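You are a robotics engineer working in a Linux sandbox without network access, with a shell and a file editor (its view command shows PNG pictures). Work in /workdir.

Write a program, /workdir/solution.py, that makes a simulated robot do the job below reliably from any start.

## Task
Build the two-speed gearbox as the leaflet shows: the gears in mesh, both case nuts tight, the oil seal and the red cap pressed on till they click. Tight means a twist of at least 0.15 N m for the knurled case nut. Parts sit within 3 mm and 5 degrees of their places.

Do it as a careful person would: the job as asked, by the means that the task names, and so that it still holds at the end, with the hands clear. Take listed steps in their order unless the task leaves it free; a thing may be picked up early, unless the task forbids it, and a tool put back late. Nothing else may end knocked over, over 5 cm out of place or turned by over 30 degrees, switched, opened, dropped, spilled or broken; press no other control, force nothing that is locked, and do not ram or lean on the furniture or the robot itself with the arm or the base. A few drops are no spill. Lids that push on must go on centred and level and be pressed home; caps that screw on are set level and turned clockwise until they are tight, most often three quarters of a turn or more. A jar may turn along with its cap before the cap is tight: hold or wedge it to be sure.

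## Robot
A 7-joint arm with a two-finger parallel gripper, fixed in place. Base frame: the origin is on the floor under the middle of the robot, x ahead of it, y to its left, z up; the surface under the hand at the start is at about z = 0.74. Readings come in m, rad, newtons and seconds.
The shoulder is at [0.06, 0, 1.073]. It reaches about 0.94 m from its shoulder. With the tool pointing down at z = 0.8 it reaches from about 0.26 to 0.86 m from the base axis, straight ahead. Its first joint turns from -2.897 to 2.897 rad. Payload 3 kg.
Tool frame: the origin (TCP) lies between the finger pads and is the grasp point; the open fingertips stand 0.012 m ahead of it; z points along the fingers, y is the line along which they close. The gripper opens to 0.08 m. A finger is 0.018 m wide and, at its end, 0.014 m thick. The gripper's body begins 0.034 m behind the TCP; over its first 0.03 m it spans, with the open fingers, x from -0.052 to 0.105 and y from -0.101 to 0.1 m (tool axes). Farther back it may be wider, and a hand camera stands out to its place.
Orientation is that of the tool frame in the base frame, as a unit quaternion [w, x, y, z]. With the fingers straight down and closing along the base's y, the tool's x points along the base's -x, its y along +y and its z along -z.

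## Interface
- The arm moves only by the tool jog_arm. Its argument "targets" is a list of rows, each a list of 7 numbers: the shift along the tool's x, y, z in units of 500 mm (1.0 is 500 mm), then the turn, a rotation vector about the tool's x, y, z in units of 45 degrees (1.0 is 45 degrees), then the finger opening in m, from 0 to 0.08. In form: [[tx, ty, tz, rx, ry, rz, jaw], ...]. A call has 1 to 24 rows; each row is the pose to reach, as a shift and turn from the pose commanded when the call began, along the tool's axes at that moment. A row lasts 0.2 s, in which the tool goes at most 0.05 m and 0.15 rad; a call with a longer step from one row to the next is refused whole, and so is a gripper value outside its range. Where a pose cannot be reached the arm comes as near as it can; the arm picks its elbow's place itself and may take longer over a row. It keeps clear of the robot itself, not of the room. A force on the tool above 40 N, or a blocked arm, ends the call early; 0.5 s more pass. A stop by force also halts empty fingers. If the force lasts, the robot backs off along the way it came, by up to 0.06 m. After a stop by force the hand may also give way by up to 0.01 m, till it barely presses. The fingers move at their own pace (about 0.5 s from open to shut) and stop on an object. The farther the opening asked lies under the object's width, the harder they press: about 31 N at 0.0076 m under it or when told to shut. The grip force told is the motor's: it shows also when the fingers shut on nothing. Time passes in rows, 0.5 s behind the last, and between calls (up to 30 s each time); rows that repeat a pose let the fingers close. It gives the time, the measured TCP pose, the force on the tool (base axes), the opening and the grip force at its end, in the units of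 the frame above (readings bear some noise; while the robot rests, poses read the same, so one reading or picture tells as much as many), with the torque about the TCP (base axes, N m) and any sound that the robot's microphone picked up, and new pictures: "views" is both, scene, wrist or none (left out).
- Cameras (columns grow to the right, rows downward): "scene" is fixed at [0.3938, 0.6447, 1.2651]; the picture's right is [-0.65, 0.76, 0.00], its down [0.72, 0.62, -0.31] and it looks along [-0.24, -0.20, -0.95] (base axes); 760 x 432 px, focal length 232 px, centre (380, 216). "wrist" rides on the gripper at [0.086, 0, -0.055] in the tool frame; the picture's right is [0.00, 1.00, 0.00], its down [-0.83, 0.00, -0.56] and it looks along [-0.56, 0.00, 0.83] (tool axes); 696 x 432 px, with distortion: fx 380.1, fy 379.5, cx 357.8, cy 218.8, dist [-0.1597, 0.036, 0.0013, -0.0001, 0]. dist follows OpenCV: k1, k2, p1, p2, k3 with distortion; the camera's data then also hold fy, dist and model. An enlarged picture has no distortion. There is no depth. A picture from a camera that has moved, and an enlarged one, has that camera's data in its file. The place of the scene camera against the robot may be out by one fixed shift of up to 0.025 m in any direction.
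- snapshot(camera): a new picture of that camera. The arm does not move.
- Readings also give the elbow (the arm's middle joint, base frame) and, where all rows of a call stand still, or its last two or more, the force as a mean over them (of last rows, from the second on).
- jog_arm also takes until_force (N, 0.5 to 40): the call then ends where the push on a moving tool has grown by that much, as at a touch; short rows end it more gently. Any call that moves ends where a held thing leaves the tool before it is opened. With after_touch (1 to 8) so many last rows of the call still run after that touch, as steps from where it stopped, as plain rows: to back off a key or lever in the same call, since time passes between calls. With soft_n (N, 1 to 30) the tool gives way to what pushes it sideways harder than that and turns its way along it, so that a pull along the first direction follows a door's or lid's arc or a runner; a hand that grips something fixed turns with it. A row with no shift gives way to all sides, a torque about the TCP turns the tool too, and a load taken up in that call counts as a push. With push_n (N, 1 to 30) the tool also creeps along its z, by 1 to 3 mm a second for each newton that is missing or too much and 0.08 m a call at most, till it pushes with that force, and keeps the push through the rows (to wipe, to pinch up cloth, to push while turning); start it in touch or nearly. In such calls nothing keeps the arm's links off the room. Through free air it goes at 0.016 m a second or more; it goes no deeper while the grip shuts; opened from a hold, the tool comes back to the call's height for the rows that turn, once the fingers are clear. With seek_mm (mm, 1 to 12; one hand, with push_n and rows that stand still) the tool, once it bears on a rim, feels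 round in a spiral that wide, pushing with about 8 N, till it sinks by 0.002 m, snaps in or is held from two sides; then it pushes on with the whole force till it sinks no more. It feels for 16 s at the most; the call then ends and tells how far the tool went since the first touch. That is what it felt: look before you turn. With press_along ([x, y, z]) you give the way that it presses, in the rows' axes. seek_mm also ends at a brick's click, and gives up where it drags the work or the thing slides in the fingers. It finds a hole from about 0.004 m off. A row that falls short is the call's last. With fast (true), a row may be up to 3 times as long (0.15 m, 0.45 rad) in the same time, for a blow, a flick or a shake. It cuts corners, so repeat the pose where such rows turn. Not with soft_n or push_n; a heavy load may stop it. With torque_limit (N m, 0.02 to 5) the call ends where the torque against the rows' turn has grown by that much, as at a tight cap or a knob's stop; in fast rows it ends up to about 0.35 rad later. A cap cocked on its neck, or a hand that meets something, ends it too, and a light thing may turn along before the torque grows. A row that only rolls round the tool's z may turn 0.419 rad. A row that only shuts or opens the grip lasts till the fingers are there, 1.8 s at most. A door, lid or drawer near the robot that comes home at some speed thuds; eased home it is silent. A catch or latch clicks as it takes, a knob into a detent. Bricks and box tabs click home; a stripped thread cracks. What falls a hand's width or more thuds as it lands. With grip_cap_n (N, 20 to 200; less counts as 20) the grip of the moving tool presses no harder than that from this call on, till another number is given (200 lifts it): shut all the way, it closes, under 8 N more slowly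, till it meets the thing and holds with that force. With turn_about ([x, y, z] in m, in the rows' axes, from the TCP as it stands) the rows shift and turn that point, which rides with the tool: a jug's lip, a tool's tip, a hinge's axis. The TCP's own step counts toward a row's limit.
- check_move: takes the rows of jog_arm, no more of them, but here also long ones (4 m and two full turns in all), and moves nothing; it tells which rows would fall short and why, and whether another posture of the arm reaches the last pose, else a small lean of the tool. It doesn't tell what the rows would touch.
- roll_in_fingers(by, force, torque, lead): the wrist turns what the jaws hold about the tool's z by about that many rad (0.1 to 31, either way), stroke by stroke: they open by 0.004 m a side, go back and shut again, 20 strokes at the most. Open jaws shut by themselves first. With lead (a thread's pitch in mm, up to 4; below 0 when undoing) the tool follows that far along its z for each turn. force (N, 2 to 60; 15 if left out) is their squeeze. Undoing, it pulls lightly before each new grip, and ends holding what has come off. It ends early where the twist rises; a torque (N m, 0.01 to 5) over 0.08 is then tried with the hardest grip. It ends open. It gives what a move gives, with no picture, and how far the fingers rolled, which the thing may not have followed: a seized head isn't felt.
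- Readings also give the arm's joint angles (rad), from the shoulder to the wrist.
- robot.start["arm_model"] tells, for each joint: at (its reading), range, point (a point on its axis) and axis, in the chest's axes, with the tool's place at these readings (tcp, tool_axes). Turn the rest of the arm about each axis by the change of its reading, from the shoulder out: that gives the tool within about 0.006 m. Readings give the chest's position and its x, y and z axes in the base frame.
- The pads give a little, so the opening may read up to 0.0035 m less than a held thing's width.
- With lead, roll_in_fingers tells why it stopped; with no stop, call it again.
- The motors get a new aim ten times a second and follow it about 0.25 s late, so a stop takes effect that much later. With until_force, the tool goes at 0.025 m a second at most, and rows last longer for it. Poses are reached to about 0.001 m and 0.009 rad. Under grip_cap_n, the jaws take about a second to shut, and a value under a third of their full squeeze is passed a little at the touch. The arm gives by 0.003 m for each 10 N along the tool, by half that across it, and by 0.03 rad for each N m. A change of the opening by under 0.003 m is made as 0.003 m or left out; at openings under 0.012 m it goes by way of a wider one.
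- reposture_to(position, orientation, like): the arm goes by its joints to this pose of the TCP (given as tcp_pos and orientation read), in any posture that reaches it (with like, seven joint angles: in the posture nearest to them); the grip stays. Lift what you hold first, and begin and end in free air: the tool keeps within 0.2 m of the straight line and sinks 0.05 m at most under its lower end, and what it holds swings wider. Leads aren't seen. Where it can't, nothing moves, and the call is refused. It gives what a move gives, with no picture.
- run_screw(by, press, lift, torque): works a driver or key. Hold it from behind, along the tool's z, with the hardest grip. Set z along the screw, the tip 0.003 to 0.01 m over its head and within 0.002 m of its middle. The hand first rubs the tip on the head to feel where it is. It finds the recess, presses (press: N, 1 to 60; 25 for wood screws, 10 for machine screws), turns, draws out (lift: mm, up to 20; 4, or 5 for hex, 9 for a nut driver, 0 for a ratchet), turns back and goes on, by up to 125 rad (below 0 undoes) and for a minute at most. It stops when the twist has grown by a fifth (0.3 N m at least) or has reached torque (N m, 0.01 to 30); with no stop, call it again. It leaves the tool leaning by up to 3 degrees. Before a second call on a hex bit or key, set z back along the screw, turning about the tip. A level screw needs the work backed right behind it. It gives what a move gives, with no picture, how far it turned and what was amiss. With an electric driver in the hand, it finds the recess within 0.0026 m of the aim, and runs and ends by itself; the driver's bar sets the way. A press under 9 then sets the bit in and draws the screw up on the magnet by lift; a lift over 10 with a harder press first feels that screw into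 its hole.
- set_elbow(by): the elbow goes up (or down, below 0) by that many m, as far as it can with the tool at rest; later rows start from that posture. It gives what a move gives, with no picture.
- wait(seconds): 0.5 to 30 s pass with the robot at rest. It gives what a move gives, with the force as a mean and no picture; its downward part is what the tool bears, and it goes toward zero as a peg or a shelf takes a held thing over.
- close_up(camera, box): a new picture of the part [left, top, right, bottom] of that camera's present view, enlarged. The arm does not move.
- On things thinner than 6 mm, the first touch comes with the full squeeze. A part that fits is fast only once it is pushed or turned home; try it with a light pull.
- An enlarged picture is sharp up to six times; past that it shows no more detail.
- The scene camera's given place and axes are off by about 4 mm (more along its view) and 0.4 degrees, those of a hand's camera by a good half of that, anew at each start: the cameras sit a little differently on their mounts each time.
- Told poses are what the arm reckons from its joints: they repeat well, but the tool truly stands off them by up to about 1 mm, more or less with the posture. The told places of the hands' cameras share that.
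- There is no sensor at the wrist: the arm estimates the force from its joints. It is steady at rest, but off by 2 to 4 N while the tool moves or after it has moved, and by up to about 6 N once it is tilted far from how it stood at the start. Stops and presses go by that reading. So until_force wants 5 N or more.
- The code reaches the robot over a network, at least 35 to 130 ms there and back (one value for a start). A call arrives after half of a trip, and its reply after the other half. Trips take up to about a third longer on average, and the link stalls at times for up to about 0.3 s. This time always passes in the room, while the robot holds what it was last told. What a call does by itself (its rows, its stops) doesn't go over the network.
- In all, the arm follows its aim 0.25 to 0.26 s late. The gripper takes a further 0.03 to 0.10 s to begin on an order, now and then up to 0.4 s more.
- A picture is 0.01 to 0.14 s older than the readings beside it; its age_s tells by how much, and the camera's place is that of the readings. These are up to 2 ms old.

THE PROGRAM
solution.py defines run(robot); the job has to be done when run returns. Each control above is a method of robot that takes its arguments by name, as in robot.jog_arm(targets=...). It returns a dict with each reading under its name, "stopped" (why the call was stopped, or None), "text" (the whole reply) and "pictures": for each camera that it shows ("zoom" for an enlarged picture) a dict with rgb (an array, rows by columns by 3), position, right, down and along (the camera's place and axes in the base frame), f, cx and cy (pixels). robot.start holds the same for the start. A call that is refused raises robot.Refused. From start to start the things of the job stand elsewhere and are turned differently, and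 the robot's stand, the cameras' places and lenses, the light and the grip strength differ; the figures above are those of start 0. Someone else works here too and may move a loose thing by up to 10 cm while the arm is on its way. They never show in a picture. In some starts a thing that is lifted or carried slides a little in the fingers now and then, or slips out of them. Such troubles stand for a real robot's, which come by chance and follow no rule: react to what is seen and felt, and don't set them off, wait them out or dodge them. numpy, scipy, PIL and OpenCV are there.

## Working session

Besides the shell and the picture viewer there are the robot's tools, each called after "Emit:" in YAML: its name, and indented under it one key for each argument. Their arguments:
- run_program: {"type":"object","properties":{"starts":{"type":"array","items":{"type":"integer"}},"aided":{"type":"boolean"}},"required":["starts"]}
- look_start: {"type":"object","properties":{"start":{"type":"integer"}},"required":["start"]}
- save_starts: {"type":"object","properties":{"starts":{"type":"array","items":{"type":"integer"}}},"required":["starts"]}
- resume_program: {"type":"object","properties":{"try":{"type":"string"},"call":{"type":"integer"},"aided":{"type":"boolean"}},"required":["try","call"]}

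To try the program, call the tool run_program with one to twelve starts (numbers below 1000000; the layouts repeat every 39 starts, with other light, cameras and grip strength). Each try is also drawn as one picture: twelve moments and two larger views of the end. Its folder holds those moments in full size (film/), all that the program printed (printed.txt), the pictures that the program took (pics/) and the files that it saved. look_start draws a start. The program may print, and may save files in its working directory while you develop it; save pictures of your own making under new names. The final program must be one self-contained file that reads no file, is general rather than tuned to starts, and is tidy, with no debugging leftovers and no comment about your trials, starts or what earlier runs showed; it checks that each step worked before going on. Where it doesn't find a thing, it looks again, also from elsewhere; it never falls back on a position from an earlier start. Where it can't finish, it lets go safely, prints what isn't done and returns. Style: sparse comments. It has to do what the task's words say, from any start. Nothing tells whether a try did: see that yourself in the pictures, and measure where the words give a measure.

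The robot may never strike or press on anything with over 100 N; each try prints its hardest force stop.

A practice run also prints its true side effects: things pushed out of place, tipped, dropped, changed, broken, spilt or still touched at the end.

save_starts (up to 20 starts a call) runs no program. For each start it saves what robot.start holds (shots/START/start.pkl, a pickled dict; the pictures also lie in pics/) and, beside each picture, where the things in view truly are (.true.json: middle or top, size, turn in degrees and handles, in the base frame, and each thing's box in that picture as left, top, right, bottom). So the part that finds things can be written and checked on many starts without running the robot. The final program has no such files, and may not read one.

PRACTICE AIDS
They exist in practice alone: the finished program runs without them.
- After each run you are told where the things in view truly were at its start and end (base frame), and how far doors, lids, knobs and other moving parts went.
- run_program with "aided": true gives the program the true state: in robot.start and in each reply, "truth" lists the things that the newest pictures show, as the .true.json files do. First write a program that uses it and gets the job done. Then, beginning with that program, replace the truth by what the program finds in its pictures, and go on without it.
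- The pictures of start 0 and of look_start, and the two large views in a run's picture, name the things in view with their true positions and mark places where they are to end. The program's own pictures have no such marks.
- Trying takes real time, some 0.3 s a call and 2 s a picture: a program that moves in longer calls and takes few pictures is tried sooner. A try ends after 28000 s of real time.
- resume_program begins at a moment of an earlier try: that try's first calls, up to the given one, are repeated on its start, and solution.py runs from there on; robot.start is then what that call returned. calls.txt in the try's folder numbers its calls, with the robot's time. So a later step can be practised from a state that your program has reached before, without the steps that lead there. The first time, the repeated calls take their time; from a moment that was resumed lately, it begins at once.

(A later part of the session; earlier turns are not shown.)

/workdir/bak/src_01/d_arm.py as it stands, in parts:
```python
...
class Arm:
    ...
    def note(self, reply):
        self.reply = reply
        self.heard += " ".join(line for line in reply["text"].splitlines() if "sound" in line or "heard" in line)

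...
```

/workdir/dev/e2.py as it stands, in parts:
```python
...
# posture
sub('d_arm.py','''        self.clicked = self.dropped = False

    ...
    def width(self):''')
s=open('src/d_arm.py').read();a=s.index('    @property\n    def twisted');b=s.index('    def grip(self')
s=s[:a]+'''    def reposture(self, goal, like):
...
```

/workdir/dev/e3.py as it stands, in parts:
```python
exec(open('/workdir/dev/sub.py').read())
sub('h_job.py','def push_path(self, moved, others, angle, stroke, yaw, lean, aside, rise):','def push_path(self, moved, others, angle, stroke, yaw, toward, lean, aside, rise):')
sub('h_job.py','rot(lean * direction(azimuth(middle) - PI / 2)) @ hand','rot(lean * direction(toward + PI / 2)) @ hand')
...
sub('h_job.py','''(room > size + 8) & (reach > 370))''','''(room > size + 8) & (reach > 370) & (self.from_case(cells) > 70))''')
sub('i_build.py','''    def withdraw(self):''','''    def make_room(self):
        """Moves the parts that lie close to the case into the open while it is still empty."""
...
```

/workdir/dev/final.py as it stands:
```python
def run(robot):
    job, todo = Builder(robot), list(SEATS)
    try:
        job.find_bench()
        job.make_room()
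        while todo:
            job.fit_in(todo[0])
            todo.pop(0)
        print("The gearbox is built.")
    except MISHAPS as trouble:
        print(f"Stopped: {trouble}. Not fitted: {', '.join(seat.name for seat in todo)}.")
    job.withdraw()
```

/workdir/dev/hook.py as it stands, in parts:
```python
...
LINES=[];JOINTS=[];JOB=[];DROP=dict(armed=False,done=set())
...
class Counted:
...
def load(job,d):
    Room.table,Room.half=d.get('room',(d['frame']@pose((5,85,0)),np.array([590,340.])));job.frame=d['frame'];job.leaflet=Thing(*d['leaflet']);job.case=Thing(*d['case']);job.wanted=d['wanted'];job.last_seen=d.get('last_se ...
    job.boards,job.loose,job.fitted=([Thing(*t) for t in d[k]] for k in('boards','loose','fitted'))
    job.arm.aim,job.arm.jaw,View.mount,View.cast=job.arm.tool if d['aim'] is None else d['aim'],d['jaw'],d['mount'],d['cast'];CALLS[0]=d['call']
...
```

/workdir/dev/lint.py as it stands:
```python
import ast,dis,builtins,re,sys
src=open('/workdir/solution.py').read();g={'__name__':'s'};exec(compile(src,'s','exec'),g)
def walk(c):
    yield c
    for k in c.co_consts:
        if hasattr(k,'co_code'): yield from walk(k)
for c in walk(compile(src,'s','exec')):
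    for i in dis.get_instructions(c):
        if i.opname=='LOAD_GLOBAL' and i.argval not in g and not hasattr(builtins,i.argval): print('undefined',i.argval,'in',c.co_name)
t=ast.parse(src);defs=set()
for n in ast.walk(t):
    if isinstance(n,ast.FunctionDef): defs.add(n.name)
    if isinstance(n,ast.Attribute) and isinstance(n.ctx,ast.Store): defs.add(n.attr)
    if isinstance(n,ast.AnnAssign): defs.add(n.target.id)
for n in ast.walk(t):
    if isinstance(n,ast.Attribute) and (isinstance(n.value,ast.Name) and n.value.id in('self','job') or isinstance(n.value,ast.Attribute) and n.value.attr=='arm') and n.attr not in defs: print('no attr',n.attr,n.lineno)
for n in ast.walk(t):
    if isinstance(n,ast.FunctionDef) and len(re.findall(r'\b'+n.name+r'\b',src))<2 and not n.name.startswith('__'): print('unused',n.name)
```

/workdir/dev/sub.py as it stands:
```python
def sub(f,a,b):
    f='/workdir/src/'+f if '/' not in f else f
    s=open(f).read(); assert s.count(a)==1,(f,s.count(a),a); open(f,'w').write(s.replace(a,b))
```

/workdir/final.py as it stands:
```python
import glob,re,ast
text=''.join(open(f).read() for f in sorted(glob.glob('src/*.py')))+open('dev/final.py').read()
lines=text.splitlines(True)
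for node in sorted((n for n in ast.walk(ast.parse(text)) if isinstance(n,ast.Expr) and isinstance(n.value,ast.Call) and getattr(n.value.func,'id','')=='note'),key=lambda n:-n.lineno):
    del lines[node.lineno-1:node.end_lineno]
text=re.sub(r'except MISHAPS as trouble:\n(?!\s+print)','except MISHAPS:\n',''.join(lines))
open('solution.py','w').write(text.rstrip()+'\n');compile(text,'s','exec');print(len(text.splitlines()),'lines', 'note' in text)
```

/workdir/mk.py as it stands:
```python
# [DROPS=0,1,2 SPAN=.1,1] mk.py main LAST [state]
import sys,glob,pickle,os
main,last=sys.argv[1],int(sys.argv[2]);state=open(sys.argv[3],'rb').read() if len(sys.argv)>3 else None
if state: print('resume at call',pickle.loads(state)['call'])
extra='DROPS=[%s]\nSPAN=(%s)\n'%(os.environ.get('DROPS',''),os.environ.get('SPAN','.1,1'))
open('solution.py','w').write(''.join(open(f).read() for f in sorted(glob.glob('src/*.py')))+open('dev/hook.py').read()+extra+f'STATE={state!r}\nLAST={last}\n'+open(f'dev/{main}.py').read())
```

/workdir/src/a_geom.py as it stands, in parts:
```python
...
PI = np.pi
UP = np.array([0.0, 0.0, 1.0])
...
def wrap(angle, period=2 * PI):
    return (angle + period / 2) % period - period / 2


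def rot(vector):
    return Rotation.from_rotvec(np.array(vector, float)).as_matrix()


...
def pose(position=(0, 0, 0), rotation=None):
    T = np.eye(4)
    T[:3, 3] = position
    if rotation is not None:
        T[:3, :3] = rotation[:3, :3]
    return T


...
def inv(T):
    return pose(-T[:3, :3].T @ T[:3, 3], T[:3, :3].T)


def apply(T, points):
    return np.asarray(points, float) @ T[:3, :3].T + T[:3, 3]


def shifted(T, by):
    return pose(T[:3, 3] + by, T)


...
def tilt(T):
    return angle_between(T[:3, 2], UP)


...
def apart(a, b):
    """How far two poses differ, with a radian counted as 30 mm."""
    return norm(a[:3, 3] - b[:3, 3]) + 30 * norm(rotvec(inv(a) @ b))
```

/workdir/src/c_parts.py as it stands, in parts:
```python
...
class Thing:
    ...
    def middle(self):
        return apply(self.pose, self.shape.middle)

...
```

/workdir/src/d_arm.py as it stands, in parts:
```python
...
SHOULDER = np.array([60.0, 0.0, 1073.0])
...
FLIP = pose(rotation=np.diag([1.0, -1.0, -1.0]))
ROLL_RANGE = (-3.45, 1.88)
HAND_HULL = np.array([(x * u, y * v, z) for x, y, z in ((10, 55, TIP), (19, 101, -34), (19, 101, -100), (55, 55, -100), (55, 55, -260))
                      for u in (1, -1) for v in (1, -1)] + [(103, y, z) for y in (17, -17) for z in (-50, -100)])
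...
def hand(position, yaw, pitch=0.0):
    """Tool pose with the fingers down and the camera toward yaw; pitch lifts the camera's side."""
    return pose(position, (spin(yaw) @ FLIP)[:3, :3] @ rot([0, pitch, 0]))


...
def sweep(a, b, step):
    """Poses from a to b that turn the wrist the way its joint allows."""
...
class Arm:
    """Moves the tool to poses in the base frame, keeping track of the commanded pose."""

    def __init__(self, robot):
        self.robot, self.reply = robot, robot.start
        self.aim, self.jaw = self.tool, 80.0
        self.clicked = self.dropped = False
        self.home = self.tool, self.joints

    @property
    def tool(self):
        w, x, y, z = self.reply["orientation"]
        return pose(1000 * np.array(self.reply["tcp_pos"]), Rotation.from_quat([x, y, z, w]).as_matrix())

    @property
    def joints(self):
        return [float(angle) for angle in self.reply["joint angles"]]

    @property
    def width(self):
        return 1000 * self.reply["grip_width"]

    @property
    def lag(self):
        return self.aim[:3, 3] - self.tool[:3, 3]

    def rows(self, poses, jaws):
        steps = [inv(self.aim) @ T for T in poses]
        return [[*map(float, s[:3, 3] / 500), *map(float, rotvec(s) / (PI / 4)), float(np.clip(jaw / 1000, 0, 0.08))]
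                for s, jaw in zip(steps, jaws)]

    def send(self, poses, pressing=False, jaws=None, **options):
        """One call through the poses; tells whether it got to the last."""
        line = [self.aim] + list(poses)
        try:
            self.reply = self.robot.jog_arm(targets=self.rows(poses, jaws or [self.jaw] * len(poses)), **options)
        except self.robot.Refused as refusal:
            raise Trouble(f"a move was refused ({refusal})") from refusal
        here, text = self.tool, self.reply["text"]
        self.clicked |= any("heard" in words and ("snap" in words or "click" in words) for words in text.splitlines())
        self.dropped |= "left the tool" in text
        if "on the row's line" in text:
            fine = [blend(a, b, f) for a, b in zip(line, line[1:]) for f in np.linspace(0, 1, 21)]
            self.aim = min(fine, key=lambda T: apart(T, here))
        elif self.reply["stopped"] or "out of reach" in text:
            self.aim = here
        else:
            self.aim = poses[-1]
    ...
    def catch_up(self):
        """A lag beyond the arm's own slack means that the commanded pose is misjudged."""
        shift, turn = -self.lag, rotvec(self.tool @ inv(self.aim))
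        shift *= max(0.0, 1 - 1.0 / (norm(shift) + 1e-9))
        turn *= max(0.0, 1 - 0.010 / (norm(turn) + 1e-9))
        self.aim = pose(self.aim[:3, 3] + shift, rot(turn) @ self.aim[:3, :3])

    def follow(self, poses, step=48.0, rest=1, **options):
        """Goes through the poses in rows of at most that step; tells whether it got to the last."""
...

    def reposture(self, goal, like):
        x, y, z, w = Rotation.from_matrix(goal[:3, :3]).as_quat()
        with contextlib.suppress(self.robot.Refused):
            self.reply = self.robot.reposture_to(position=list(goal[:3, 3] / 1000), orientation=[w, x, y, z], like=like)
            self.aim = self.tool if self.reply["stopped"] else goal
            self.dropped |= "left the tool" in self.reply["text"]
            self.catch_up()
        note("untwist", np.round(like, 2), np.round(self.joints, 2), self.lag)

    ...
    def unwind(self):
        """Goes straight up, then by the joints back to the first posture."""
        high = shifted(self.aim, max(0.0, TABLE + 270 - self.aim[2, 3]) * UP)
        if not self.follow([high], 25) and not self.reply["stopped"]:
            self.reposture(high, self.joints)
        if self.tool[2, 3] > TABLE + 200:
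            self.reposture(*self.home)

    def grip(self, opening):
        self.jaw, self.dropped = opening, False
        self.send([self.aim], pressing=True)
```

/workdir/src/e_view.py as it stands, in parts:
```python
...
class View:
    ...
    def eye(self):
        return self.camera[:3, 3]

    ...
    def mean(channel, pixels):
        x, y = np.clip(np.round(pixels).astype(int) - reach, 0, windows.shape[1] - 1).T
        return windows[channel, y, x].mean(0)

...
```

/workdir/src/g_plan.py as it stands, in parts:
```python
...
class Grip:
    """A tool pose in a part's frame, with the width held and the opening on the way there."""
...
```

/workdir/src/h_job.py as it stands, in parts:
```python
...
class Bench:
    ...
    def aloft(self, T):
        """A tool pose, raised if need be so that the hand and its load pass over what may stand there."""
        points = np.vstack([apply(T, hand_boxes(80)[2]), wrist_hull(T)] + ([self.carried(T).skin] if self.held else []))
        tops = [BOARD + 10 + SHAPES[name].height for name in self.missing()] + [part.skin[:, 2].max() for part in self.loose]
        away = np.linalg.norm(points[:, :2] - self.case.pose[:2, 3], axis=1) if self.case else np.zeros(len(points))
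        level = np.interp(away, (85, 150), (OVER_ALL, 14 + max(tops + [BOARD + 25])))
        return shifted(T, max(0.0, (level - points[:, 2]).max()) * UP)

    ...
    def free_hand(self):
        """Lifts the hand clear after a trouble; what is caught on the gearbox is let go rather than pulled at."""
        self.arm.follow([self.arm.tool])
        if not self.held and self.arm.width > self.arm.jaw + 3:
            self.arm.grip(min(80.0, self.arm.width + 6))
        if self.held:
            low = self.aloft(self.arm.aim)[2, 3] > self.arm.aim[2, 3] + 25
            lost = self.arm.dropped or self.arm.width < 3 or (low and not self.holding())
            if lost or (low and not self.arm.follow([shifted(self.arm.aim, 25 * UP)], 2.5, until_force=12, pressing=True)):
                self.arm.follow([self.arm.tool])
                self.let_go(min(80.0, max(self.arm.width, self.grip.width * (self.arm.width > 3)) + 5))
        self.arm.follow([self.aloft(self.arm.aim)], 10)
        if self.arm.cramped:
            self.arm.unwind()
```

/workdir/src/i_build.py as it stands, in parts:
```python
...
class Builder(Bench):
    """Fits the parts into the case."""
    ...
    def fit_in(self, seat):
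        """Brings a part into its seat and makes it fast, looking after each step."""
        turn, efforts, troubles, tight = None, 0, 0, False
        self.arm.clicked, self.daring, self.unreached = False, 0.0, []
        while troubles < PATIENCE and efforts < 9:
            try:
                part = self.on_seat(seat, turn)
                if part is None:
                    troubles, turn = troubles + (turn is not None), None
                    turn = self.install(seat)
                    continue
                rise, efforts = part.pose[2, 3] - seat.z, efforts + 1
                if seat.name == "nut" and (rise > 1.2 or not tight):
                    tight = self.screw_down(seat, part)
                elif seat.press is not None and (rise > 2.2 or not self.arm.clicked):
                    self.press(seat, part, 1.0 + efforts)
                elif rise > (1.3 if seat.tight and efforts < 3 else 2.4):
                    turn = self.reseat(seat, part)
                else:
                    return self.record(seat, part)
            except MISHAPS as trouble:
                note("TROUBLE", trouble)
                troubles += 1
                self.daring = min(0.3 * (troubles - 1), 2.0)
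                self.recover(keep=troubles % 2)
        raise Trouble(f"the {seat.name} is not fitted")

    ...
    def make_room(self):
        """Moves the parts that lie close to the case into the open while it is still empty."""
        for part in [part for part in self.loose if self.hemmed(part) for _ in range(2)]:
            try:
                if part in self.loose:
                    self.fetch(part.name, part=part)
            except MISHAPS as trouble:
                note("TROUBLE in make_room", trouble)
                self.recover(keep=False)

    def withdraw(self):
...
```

```bash
cd /workdir && python3 - <<'E'
import pickle
s=pickle.load(open('shots/37/start.pkl','rb'))
h={k:list(map(float,s[k])) for k in('tcp_pos','orientation','joint angles')}
open('dev/main3.py','w').write('''H=%r
def run(robot):
    job=Builder(Counted(robot));JOB.append(job);np.set_printoptions(precision=2,suppress=True);job.wanted=[]
    r=job.arm.reply;job.arm.reply=H;job.arm.home=job.arm.tool,job.arm.joints;job.arm.reply=r;job.arm.jaw=0
    print(job.arm.cramped,job.arm.tool[:3,3],np.array(job.arm.joints),job.arm.width)
    job.arm.unwind();print(job.arm.cramped,job.arm.tool[:3,3],job.arm.reply['time_s']-r['time_s'],job.arm.width)
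    print(job.arm.follow(sweep(job.arm.aim,hand((500,300,950),PI+1),30)),job.arm.lag)
    print('\\n'.join(l[:200] for l in LINES))
'''%h)
E
python3 mk.py main3 0; sed -n 929,934p runs/038_start37/calls.txt | cut -c1-150
```

```text
929 1752.7 s jog_arm
930 1753.8 s jog_arm
931 1755.0 s jog_arm
932 1756.0 s jog_arm
933 1757.0 s jog_arm
934 1758.2 s jog_arm
```

Emit:
resume_program:
  try: "038_start37"
  call: 930

```text
start 37: the program ran to its end; ended at 1756 s after 3 calls; force stops 0; side effects: gb nut1 is still touched; picture: runs/041_start37/film.png
truly, at the start (base frame, m): gearbox case middle [0.633, 0.335, 0.787], turned 60.0 degrees; ball bearing middle [0.292, 0.389, 0.752], turned -83.0 degrees; ball bearing middle [0.449, 0.405, 0.754], turned -168.0 degrees; long main shaft middle [0.38, 0.472, 0.791], turned -38.0 degrees; short lay shaft middle [0.425, 0.347, 0.768], turned 24.0 degrees; large gear middle [0.572, 0.115, 0.753], turned -76.0 degrees; small pinion middle [0.626, 0.062, 0.753], turned 143.0 degrees; black selector ring middle [0.757, -0.097, 0.755], turned 147.0 degrees; bronze spacer middle [0.87, 0.2, 0.755], turned -47.0 degrees; large brass gear middle [0.692, 0.171, 0.753], turned -45.0 degrees; small brass gear middle [0.862, 0.114, 0.753], turned -35.0 degrees; thrust washer middle [0.812, 0.051, 0.758], turned -45.0 degrees; brass dowel middle [0.356, 0.405, 0.76], turned -19.0 degrees; brass dowel middle [0.462, 0.336, 0.751], turned 108.0 degrees; green case gasket middle [0.265, 0.514, 0.758], turned -38.0 degrees; gearbox cover middle [0.385, 0.647, 0.773], turned 147.0 degrees
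truly, at the end (base frame, m): gearbox case middle [0.633, 0.335, 0.787], turned 59.0 degrees; long main shaft middle [0.623, 0.319, 0.811], turned -59.0 degrees; green case gasket middle [0.634, 0.335, 0.785], turned 59.0 degrees; gearbox cover middle [0.634, 0.335, 0.809], turned 59.0 degrees; chain sprocket middle [0.797, 0.258, 0.753], turned -177.0 degrees; knurled case nut middle [0.663, 0.385, 0.828], turned 174.0 degrees; knurled case nut middle [0.567, 0.169, 0.832], turned -55.0 degrees; green oil seal middle [0.754, 0.14, 0.753], turned 120.0 degrees; red shaft cap middle [0.678, 0.094, 0.755], turned 3.0 degrees; gear board middle [0.765, 0.104, 0.748], turned -45.0 degrees; gearbox leaflet middle [0.79, 0.503, 0.873], turned -45.0 degrees; gearbox shaft board middle [0.366, 0.528, 0.75], turned -38.0 degrees
True [576.  156.7 824.9] [ 0.14  0.64 -0.17  2.04 -1.83 -0.58  2.07] 20.9
True [574.2 157.2 835.7] 0.7999999999999545 20.9
False [0. 0. 0.]
1   [jog_arm] out of reach, approached as far as the arm can: row 1 (row 1: joint 6, 7 at its end (1 is at the shoulder); short by 0.013 m and 0.017 rad) | None
2 untwist [ 0.15  0.6  -0.18  2.06 -1.84 -0.57  2.09] [ 0.15  0.6  -0.18  2.06 -1.84 -0.57  2.09] [0. 0. 0.]
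3   [jog_arm] out of reach, approached as far as the arm can: row 2 (row 2: joint 6, 7 at its end (1 is at the shoulder); short by 0.009 m and 0.052 rad) | None
```

```bash
cd /workdir && python3 - <<'E'
import pickle
s=pickle.load(open('shots/37/start.pkl','rb'))
h={k:list(map(float,s[k])) for k in('tcp_pos','orientation','joint angles')}
open('dev/main3.py','w').write('''H=%r
def run(robot):
    job=Builder(Counted(robot));JOB.append(job);np.set_printoptions(precision=2,suppress=True);job.wanted=[];arm=job.arm
    r=arm.reply;arm.reply=H;arm.home=arm.tool,arm.joints;arm.reply=r;arm.jaw=0
    def rep(goal,like):
        x, y, z, w = Rotation.from_matrix(goal[:3, :3]).as_quat()
        try: arm.reply=robot.reposture_to(position=list(goal[:3, 3] / 1000), orientation=[w, x, y, z], like=like);arm.aim=goal;print('OK',arm.reply['text'][:100])
        except robot.Refused as e: print('refused',str(e)[:250])
    for k in range(12):
        ok=arm.send([shifted(arm.aim,40*UP)]);print(ok,arm.tool[:3,3],np.array(arm.joints),np.degrees(tilt(arm.tool@FLIP)).round())
        if arm.tool[2,3]>1000: break
    rep(*arm.home);print(arm.cramped,arm.tool[:3,3],np.array(arm.joints),arm.width)
'''%h)
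E
python3 mk.py main3 0
```

```text
(no output)
```

Emit:
resume_program:
  try: "038_start37"
  call: 930

```text
start 37: the program ran to its end; ended at 1764 s after 13 calls; force stops 0; side effects: gb nut1 is still touched; picture: runs/042_start37/film.png
truly, at the start (base frame, m): gearbox case middle [0.633, 0.335, 0.787], turned 60.0 degrees; ball bearing middle [0.292, 0.389, 0.752], turned -83.0 degrees; ball bearing middle [0.449, 0.405, 0.754], turned -168.0 degrees; long main shaft middle [0.38, 0.472, 0.791], turned -38.0 degrees; short lay shaft middle [0.425, 0.347, 0.768], turned 24.0 degrees; large gear middle [0.572, 0.115, 0.753], turned -76.0 degrees; small pinion middle [0.626, 0.062, 0.753], turned 143.0 degrees; black selector ring middle [0.757, -0.097, 0.755], turned 147.0 degrees; bronze spacer middle [0.87, 0.2, 0.755], turned -47.0 degrees; large brass gear middle [0.692, 0.171, 0.753], turned -45.0 degrees; small brass gear middle [0.862, 0.114, 0.753], turned -35.0 degrees; thrust washer middle [0.812, 0.051, 0.758], turned -45.0 degrees; brass dowel middle [0.356, 0.405, 0.76], turned -19.0 degrees; brass dowel middle [0.462, 0.336, 0.751], turned 108.0 degrees; green case gasket middle [0.265, 0.514, 0.758], turned -38.0 degrees; gearbox cover middle [0.385, 0.647, 0.773], turned 147.0 degrees
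truly, at the end (base frame, m): gearbox case middle [0.633, 0.335, 0.787], turned 59.0 degrees; long main shaft middle [0.623, 0.319, 0.811], turned -59.0 degrees; green case gasket middle [0.634, 0.335, 0.785], turned 59.0 degrees; gearbox cover middle [0.634, 0.335, 0.809], turned 59.0 degrees; chain sprocket middle [0.797, 0.258, 0.753], turned -177.0 degrees; knurled case nut middle [0.663, 0.385, 0.828], turned 174.0 degrees; knurled case nut middle [0.56, 0.161, 0.92], turned -55.0 degrees; green oil seal middle [0.754, 0.14, 0.753], turned 120.0 degrees; red shaft cap middle [0.678, 0.094, 0.755], turned 3.0 degrees; gear board middle [0.765, 0.104, 0.748], turned -45.0 degrees; gearbox leaflet middle [0.79, 0.503, 0.873], turned -45.0 degrees
False [574.6 157.8 834.2] [ 0.15  0.61 -0.18  2.06 -1.84 -0.57  2.09] 31.0
False [573.3 157.1 842.5] [ 0.15  0.59 -0.18  2.07 -1.84 -0.57  2.09] 31.0
False [571.8 157.1 851.6] [ 0.15  0.56 -0.18  2.09 -1.84 -0.57  2.08] 32.0
False [570.4 156.8 860.1] [ 0.15  0.53 -0.19  2.11 -1.83 -0.57  2.07] 32.0
False [569.2 156.3 869.6] [ 0.15  0.51 -0.19  2.13 -1.83 -0.57  2.06] 33.0
False [568.6 156.3 878.2] [ 0.16  0.48 -0.19  2.14 -1.83 -0.57  2.07] 33.0
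False [567.3 156.7 886.8] [ 0.16  0.46 -0.19  2.15 -1.83 -0.57  2.07] 33.0
False [565.7 156.3 895.1] [ 0.16  0.43 -0.19  2.17 -1.82 -0.57  2.06] 34.0
False [564.8 156.3 903.9] [ 0.16  0.41 -0.2   2.18 -1.83 -0.57  2.06] 35.0
False [564.  156.5 911.5] [ 0.17  0.39 -0.21  2.19 -1.83 -0.57  2.07] 35.0
False [562.4 156.1 920.6] [ 0.17  0.37 -0.21  2.19 -1.84 -0.58  2.08] 35.0
False [561.4 155.8 928.4] [ 0.17  0.35 -0.22  2.2  -1.84 -0.58  2.08] 36.0
refused it found no way there; nothing moved
True [561.4 155.8 928.4] [ 0.17  0.35 -0.22  2.2  -1.84 -0.58  2.08] 20.9
```

```bash
cd /workdir && python3 - <<'E'
import pickle
s=pickle.load(open('shots/37/start.pkl','rb'))
h={k:list(map(float,s[k])) for k in('tcp_pos','orientation','joint angles')}
open('dev/main3.py','w').write('''H=%r
M=%r
def fk(q):
    T=pose(1000*np.array(M['tcp']),np.array(M['tool_axes']).T)
    for a,at,p,ax in list(zip(q,M['at'],1000*np.array(M['point']),np.array(M['axis'])))[::-1]: T=pose(p,rot(ax*(a-at)))@shifted(T,-p)
    return shifted(T,1073*UP)
def run(robot):
    job=Builder(Counted(robot));JOB.append(job);np.set_printoptions(precision=2,suppress=True);job.wanted=[];arm=job.arm
    r=arm.reply;arm.reply=H;arm.home=arm.tool,arm.joints;arm.reply=r;arm.jaw=0
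    print('model' ,'arm_model' in robot.start,apart(fk(arm.joints),arm.tool))
    def rep(goal,like):
        x, y, z, w = Rotation.from_matrix(goal[:3, :3]).as_quat()
        try: arm.reply=robot.reposture_to(position=list(goal[:3, 3] / 1000), orientation=[w, x, y, z], like=like);arm.aim=goal;print('OK')
        except robot.Refused as e: print('refused',str(e)[:250])
    def show(ok): print(ok,arm.tool[:3,3],np.array(arm.joints),np.degrees(tilt(arm.tool@FLIP)).round())
    def toward(goal,n=12):
        q=np.array(arm.joints);way=[fk(q+f*(goal-q))@inv(fk(q))@arm.aim for f in np.arange(1,n+1)/n];print('low',min(apply(T,HAND_HULL)[:,2].min() for T in way));show(arm.follow(way,30))
    q=np.array(arm.joints);q[1]-=.25;q[4:]=np.clip(q[4:],(-2.3,-.25,-3.1),(2.3,2.5,1.5));toward(q)
    show(arm.follow([shifted(arm.aim,(1030-arm.aim[2,3])*UP)],25))
    rep(*arm.home);show(arm.cramped)
    if arm.cramped:
        q=np.array(arm.joints);toward(np.array([q[0]+q[2],0,0,2.04,0,1.08,-.8]),30)
'''%(h,s['arm_model']))
E
python3 mk.py main3 0
```

```text
(no output)
```

Emit:
resume_program:
  try: "038_start37"
  call: 930

```text
start 37: the program ran to its end; ended at 1766 s after 5 calls; force stops 0; side effects: gb nut1 is still touched; picture: runs/043_start37/film.png
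truly, at the start (base frame, m): gearbox case middle [0.633, 0.335, 0.787], turned 60.0 degrees; ball bearing middle [0.292, 0.389, 0.752], turned -83.0 degrees; ball bearing middle [0.449, 0.405, 0.754], turned -168.0 degrees; long main shaft middle [0.38, 0.472, 0.791], turned -38.0 degrees; short lay shaft middle [0.425, 0.347, 0.768], turned 24.0 degrees; large gear middle [0.572, 0.115, 0.753], turned -76.0 degrees; small pinion middle [0.626, 0.062, 0.753], turned 143.0 degrees; black selector ring middle [0.757, -0.097, 0.755], turned 147.0 degrees; bronze spacer middle [0.87, 0.2, 0.755], turned -47.0 degrees; large brass gear middle [0.692, 0.171, 0.753], turned -45.0 degrees; small brass gear middle [0.862, 0.114, 0.753], turned -35.0 degrees; thrust washer middle [0.812, 0.051, 0.758], turned -45.0 degrees; brass dowel middle [0.356, 0.405, 0.76], turned -19.0 degrees; brass dowel middle [0.462, 0.336, 0.751], turned 108.0 degrees; green case gasket middle [0.265, 0.514, 0.758], turned -38.0 degrees; gearbox cover middle [0.385, 0.647, 0.773], turned 147.0 degrees
truly, at the end (base frame, m): gearbox case middle [0.633, 0.335, 0.787], turned 59.0 degrees; long main shaft middle [0.623, 0.319, 0.811], turned -59.0 degrees; green case gasket middle [0.634, 0.335, 0.785], turned 59.0 degrees; gearbox cover middle [0.634, 0.335, 0.809], turned 59.0 degrees; chain sprocket middle [0.797, 0.258, 0.753], turned -177.0 degrees; knurled case nut middle [0.663, 0.385, 0.828], turned 174.0 degrees; knurled case nut middle [0.61, -0.043, 1.075], turned -22.0 degrees; green oil seal middle [0.754, 0.14, 0.753], turned 120.0 degrees; red shaft cap middle [0.678, 0.094, 0.755], turned 3.0 degrees; gear board middle [0.765, 0.104, 0.748], turned -45.0 degrees
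model True 0.41134745390972677
low 795.639439945869
True [664.1 112.3 937. ] [ 0.17  0.39 -0.2   2.01 -1.92 -0.25  1.61] 38.0
True [ 664.   112.5 1030.2] [ 0.7   0.38 -0.78  1.82 -2.24 -0.53  2.09] 38.0
refused it found no way there; nothing moved
True [ 664.   112.5 1030.2] [ 0.7   0.38 -0.78  1.82 -2.24 -0.53  2.09] 38.0
low 1005.8434349915802
True [ 612.7  -41.1 1083.8] [ 0.39  0.   -0.46  2.04 -0.    1.08 -0.79] 1.0
```

```bash
cd /workdir && cat > dev/e4.py <<'E'
exec(open('/workdir/dev/sub.py').read())
sub('d_arm.py','''        self.home = self.tool, self.joints
''','')
s=open('src/d_arm.py').read();a=s.index('    def reposture(self');b=s.index('    def grip(self')
s=s[:a]+'''    @property
    def twisted(self):
        return abs(self.joints[2]) > 1.3

    def untwist(self):
        """Turns the upper arm back about its own length; while it stands upright, the tool hardly moves."""
        like, (x, y, z, w) = self.joints, Rotation.from_matrix(self.aim[:3, :3]).as_quat()
        like[:3] = float(wrap(like[0] + like[2])), 0.0, 0.0
        with contextlib.suppress(self.robot.Refused):
            self.reply = self.robot.reposture_to(position=list(self.aim[:3, 3] / 1000), orientation=[w, x, y, z], like=like)
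            self.catch_up()
        note("untwist", np.round(like, 2), np.round(self.joints, 2), self.lag)

    @property
    def cramped(self):
        """Whether the wrist has flipped over or stands near a stop."""
        twist, bend, roll = self.joints[4:]
        return abs(twist) > 1.6 or bend < -0.4 or not ROLL_RANGE[0] - 0.1 < roll < ROLL_RANGE[1] + 0.1

    def way_back(self):
        """Tool poses along which the joints return to the posture of the start, with the wrist rolled to its middle."""
        model = {key: np.array(value) for key, value in self.robot.start["arm_model"].items()}
        way = []
        for joints in np.linspace(self.joints, [*model["at"][:6], np.mean(ROLL_RANGE)], 30)[1:]:
            T = pose(1000 * model["tcp"], model["tool_axes"].T)
            for turn, point, axis in list(zip(joints - model["at"], 1000 * model["point"], model["axis"]))[::-1]:
                T = pose(point, rot(turn * axis)) @ shifted(T, -point)
            way.append(shifted(T, SHOULDER[2] * UP))
        return way

'''+s[b:]
open('src/d_arm.py','w').write(s)
sub('h_job.py','''            self.arm.unwind()
''','''            self.arm.follow([self.aloft(T) for T in self.arm.way_back()], 34)
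            note("unwound", np.round(self.arm.joints, 2))
''')
E
python3 dev/e4.py; python3 dev/lint.py; python3 - <<'E'
import pickle
s=pickle.load(open('shots/37/start.pkl','rb'))
open('dev/main3.py','w').write('''M=%r
def run(robot):
    c=Counted(robot);c.start=dict(c.start,arm_model=M)
    job=Builder(c);JOB.append(job);np.set_printoptions(precision=2,suppress=True);job.wanted=[];arm=job.arm;arm.jaw=0
    job.held=Thing('nut',pose((0,0,8),FLIP));job.grip=Grip(np.eye(4),22,30,0)
    print(np.array([apply(T,HAND_HULL)[:,2].min() for T in arm.way_back()[::3]]))
    job.free_hand();print(arm.tool[:3,3],arm.width,LINES)
'''%(s['arm_model']))
E
python3 mk.py main3 0
```

```text
no attr NORMALS 129
unused finish
unused run
unused fit_in
unused find_bench
unused withdraw
```

Emit:
resume_program:
  try: "038_start37"
  call: 930

```text
start 37: the program crashed; ended at 1755 s after 1 calls; force stops 0; side effects: gb nut1 is still touched; picture: runs/044_start37/film.png
truly, at the start (base frame, m): gearbox case middle [0.633, 0.335, 0.787], turned 60.0 degrees; ball bearing middle [0.292, 0.389, 0.752], turned -83.0 degrees; ball bearing middle [0.449, 0.405, 0.754], turned -168.0 degrees; long main shaft middle [0.38, 0.472, 0.791], turned -38.0 degrees; short lay shaft middle [0.425, 0.347, 0.768], turned 24.0 degrees; large gear middle [0.572, 0.115, 0.753], turned -76.0 degrees; small pinion middle [0.626, 0.062, 0.753], turned 143.0 degrees; black selector ring middle [0.757, -0.097, 0.755], turned 147.0 degrees; bronze spacer middle [0.87, 0.2, 0.755], turned -47.0 degrees; large brass gear middle [0.692, 0.171, 0.753], turned -45.0 degrees; small brass gear middle [0.862, 0.114, 0.753], turned -35.0 degrees; thrust washer middle [0.812, 0.051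, 0.758], turned -45.0 degrees; brass dowel middle [0.356, 0.405, 0.76], turned -19.0 degrees; brass dowel middle [0.462, 0.336, 0.751], turned 108.0 degrees; green case gasket middle [0.265, 0.514, 0.758], turned -38.0 degrees; gearbox cover middle [0.385, 0.647, 0.773], turned 147.0 degrees
truly, at the end (base frame, m): gearbox case middle [0.633, 0.335, 0.787], turned 59.0 degrees; long main shaft middle [0.623, 0.319, 0.811], turned -59.0 degrees; green case gasket middle [0.634, 0.335, 0.785], turned 59.0 degrees; gearbox cover middle [0.634, 0.335, 0.809], turned 59.0 degrees; chain sprocket middle [0.797, 0.258, 0.753], turned -177.0 degrees; knurled case nut middle [0.663, 0.385, 0.828], turned 174.0 degrees; knurled case nut middle [0.573, 0.162, 0.817], turned -58.0 degrees; green oil seal middle [0.754, 0.14, 0.753], turned 120.0 degrees; red shaft cap middle [0.678, 0.094, 0.755], turned 3.0 degrees; gear board middle [0.765, 0.104, 0.748], turned -45.0 degrees; gearbox leaflet middle [0.79, 0.503, 0.873], turned -45.0 degrees; gearbox shaft board middle [0.366, 0.528, 0.75], turned -38.0 degrees
[ 797.31  834.05  874.7   903.93  927.73  945.1   960.79  976.3   993.54
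 1013.94]
Traceback (most recent call last):
  File "solution.py", line 2233, in run
    job.free_hand();print(arm.tool[:3,3],arm.width,LINES)
    ~~~~~~~~~~~~~^^
  File "solution.py", line 1823, in free_hand
    low = self.aloft(self.arm.aim)[2, 3] > self.arm.aim[2, 3] + 25
          ~~~~~~~~~~^^^^^^^^^^^^^^
  File "solution.py", line 1293, in aloft
    tops = [BOARD + 10 + SHAPES[name].height for name in self.missing()] + [part.skin[:, 2].max() for part in self.loose]
                                                         ~~~~~~~~~~~~^^
  File "solution.py", line 1272, in missing
    names.remove(part.name)
    ~~~~~~~~~~~~^^^^^^^^^^^
ValueError: list.remove(x): x not in list
```

```bash
cd /workdir && sed -i "s/job.wanted=\[\]/job.wanted=['nut']/" dev/main3.py && python3 mk.py main3 0
```

```text
(no output)
```

Emit:
resume_program:
  try: "038_start37"
  call: 930

```text
start 37: the program crashed; ended at 1760 s after 5 calls; force stops 0; side effects: none; picture: runs/045_start37/film.png
truly, at the start (base frame, m): gearbox case middle [0.633, 0.335, 0.787], turned 60.0 degrees; ball bearing middle [0.292, 0.389, 0.752], turned -83.0 degrees; ball bearing middle [0.449, 0.405, 0.754], turned -168.0 degrees; long main shaft middle [0.38, 0.472, 0.791], turned -38.0 degrees; short lay shaft middle [0.425, 0.347, 0.768], turned 24.0 degrees; large gear middle [0.572, 0.115, 0.753], turned -76.0 degrees; small pinion middle [0.626, 0.062, 0.753], turned 143.0 degrees; black selector ring middle [0.757, -0.097, 0.755], turned 147.0 degrees; bronze spacer middle [0.87, 0.2, 0.755], turned -47.0 degrees; large brass gear middle [0.692, 0.171, 0.753], turned -45.0 degrees; small brass gear middle [0.862, 0.114, 0.753], turned -35.0 degrees; thrust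 washer middle [0.812, 0.051, 0.758], turned -45.0 degrees; brass dowel middle [0.356, 0.405, 0.76], turned -19.0 degrees; brass dowel middle [0.462, 0.336, 0.751], turned 108.0 degrees; green case gasket middle [0.265, 0.514, 0.758], turned -38.0 degrees; gearbox cover middle [0.385, 0.647, 0.773], turned 147.0 degrees
truly, at the end (base frame, m): 
[ 797.31  834.05  874.7   903.93  927.73  945.1   960.79  976.3   993.54
 1013.94]
Traceback (most recent call last):
  File "solution.py", line 2233, in run
    job.free_hand();print(arm.tool[:3,3],arm.width,LINES)
    ~~~~~~~~~~~~~^^
  File "solution.py", line 1827, in free_hand
    self.let_go(min(80.0, max(self.arm.width, self.grip.width * (self.arm.width > 3)) + 5))
    ~~~~~~~~~~~^^^^^^^^^^^^^^^^^^^^^^^^^^^^^^^^^^^^^^^^^^^^^^^^^^^^^^^^^^^^^^^^^^^^^^^^^^^^
  File "solution.py", line 1578, in let_go
    self.move(*(shifted(self.arm.aim, up * UP) for up in (4, 9, 15, 30, 49)), rest=0)
    ~~~~~~~~~^^^^^^^^^^^^^^^^^^^^^^^^^^^^^^^^^^^^^^^^^^^^^^^^^^^^^^^^^^^^^^^^^^^^^^^^
  File "solution.py", line 1285, in move
    raise Trouble(self.arm.reply["stopped"] or "a pose is out of reach")
<run_path>.Trouble: a pose is out of reach
```

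```bash
cd /workdir && cat > dev/e5.py <<'E'
exec(open('/workdir/dev/sub.py').read())
sub('h_job.py','''            if lost or (low and not self.arm.follow([shifted(self.arm.aim, 25 * UP)], 2.5, until_force=12, pressing=True)):
''','''            if low and not lost:
                self.arm.follow([shifted(self.arm.aim, 25 * UP)], 2.5, until_force=12, pressing=True)
            if lost or (low and self.arm.reply["stopped"]):
''')
E
python3 dev/e5.py && python3 mk.py main3 0
```

```text
(no output)
```

Emit:
resume_program:
  try: "038_start37"
  call: 930

```text
start 37: the program ran to its end; ended at 1760 s after 5 calls; force stops 0; side effects: gb nut1 is still touched; picture: runs/046_start37/film.png
truly, at the start (base frame, m): gearbox case middle [0.633, 0.335, 0.787], turned 60.0 degrees; ball bearing middle [0.292, 0.389, 0.752], turned -83.0 degrees; ball bearing middle [0.449, 0.405, 0.754], turned -168.0 degrees; long main shaft middle [0.38, 0.472, 0.791], turned -38.0 degrees; short lay shaft middle [0.425, 0.347, 0.768], turned 24.0 degrees; large gear middle [0.572, 0.115, 0.753], turned -76.0 degrees; small pinion middle [0.626, 0.062, 0.753], turned 143.0 degrees; black selector ring middle [0.757, -0.097, 0.755], turned 147.0 degrees; bronze spacer middle [0.87, 0.2, 0.755], turned -47.0 degrees; large brass gear middle [0.692, 0.171, 0.753], turned -45.0 degrees; small brass gear middle [0.862, 0.114, 0.753], turned -35.0 degrees; thrust washer middle [0.812, 0.051, 0.758], turned -45.0 degrees; brass dowel middle [0.356, 0.405, 0.76], turned -19.0 degrees; brass dowel middle [0.462, 0.336, 0.751], turned 108.0 degrees; green case gasket middle [0.265, 0.514, 0.758], turned -38.0 degrees; gearbox cover middle [0.385, 0.647, 0.773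], turned 147.0 degrees
truly, at the end (base frame, m): gearbox case middle [0.633, 0.335, 0.787], turned 59.0 degrees; long main shaft middle [0.623, 0.319, 0.811], turned -59.0 degrees; green case gasket middle [0.634, 0.335, 0.785], turned 59.0 degrees; gearbox cover middle [0.634, 0.335, 0.809], turned 59.0 degrees; chain sprocket middle [0.797, 0.258, 0.753], turned -177.0 degrees; knurled case nut middle [0.663, 0.385, 0.828], turned 174.0 degrees; knurled case nut middle [0.572, 0.176, 0.87], turned -52.0 degrees; green oil seal middle [0.754, 0.14, 0.753], turned 120.0 degrees; red shaft cap middle [0.678, 0.094, 0.755], turned 3.0 degrees; gear board middle [0.765, 0.104, 0.748], turned -45.0 degrees; gearbox leaflet middle [0.79, 0.503, 0.873], turned -45.0 degrees; gearbox shaft board middle [0.366, 0.528, 0.75], turned -38.0 degrees
[ 797.31  834.05  874.7   903.93  927.73  945.1   960.79  976.3   993.54
 1013.94]
[573.5 172.3 878.7] 20.9 ['2   [jog_arm] out of reach, approached as far as the arm can: row 6 (row 6: joint 6, 7 at its end (1 is at the shoulder); short by 0.004 m and 0.017 rad) | None', '3   [jog_arm] out of reach, approached as far as the arm can: row 2 (row 2: joint 6, 7 at its end (1 is at the shoulder); short by 0.01 m and 0.0 rad) | None', '4   [jog_arm] out of reach, approached as far as the arm can: row 2 (row 2: joint 6, 7 at its end (1 is at the shoulder); short by 0.034 m and 0.035 rad) | None', '5   [jog_arm] out of reach, approached as far as the arm can: row 1 (row 1: joint 6, 7 at its end (1 is at the shoulder); short by 0.012 m and 0.07 rad) | None', '5 unwound [ 0.29  0.5  -0.29  2.1  -1.85 -0.57  2.07]']
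```

```bash
cd /workdir && cat > dev/e5.py <<'E'
exec(open('/workdir/dev/sub.py').read())
sub('h_job.py','''self.arm.follow([self.aloft(T) for T in self.arm.way_back()], 34)''','''self.arm.follow(self.arm.way_back(), 34)''')
E
python3 dev/e5.py && python3 mk.py main3 0
```

```text
(no output)
```

Emit:
resume_program:
  try: "038_start37"
  call: 930

```text
start 37: the program ran to its end; ended at 1765 s after 5 calls; force stops 0; side effects: gb nut1 is still touched; picture: runs/047_start37/film.png
truly, at the start (base frame, m): gearbox case middle [0.633, 0.335, 0.787], turned 60.0 degrees; ball bearing middle [0.292, 0.389, 0.752], turned -83.0 degrees; ball bearing middle [0.449, 0.405, 0.754], turned -168.0 degrees; long main shaft middle [0.38, 0.472, 0.791], turned -38.0 degrees; short lay shaft middle [0.425, 0.347, 0.768], turned 24.0 degrees; large gear middle [0.572, 0.115, 0.753], turned -76.0 degrees; small pinion middle [0.626, 0.062, 0.753], turned 143.0 degrees; black selector ring middle [0.757, -0.097, 0.755], turned 147.0 degrees; bronze spacer middle [0.87, 0.2, 0.755], turned -47.0 degrees; large brass gear middle [0.692, 0.171, 0.753], turned -45.0 degrees; small brass gear middle [0.862, 0.114, 0.753], turned -35.0 degrees; thrust washer middle [0.812, 0.051, 0.758], turned -45.0 degrees; brass dowel middle [0.356, 0.405, 0.76], turned -19.0 degrees; brass dowel middle [0.462, 0.336, 0.751], turned 108.0 degrees; green case gasket middle [0.265, 0.514, 0.758], turned -38.0 degrees; gearbox cover middle [0.385, 0.647, 0.773], turned 147.0 degrees
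truly, at the end (base frame, m): gearbox case middle [0.633, 0.335, 0.787], turned 59.0 degrees; long main shaft middle [0.623, 0.319, 0.811], turned -59.0 degrees; green case gasket middle [0.634, 0.335, 0.785], turned 59.0 degrees; gearbox cover middle [0.634, 0.335, 0.809], turned 59.0 degrees; chain sprocket middle [0.797, 0.258, 0.753], turned -177.0 degrees; knurled case nut middle [0.663, 0.385, 0.828], turned 174.0 degrees; knurled case nut middle [0.393, 0.396, 1.026], turned 31.0 degrees; green oil seal middle [0.754, 0.14, 0.753], turned 120.0 degrees; red shaft cap middle [0.678, 0.094, 0.755], turned 3.0 degrees; gearbox shaft board middle [0.366, 0.528, 0.75], turned -38.0 degrees
[ 797.31  834.05  874.7   903.93  927.73  945.1   960.79  976.3   993.54
 1013.94]
[ 393.1  400.4 1034.4] 20.9 ['2   [jog_arm] out of reach, approached as far as the arm can: row 6 (row 6: joint 6, 7 at its end (1 is at the shoulder); short by 0.004 m and 0.017 rad) | None', '3   [jog_arm] out of reach, approached as far as the arm can: row 2 (row 2: joint 6, 7 at its end (1 is at the shoulder); short by 0.01 m and 0.0 rad) | None', '5 unwound [ 0.24 -0.05  0.63  2.22  0.04  0.97 -0.81]']
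```

```bash
cd /workdir && cat > dev/e6.py <<'E'
exec(open('/workdir/dev/sub.py').read())
sub('i_build.py','''                note("TROUBLE", trouble)
''','''                note("TROUBLE", trouble)
                print(f"Trouble with the {seat.name}: {str(trouble).split(';')[0]}")
''')
sub('i_build.py','''                note("TROUBLE in make_room", trouble)
''','''                note("TROUBLE in make_room", trouble)
                print(f"Trouble in moving the {part.name}: {str(trouble).split(';')[0]}")
''')
E
python3 dev/e6.py && cp -r src bak/src_07 && python3 final.py && python3 -m pyflakes solution.py 2>&1 | head; cp solution.py bak/final_01.py
```

```text
2162 lines False
python3.13: No module named pyflakes
```

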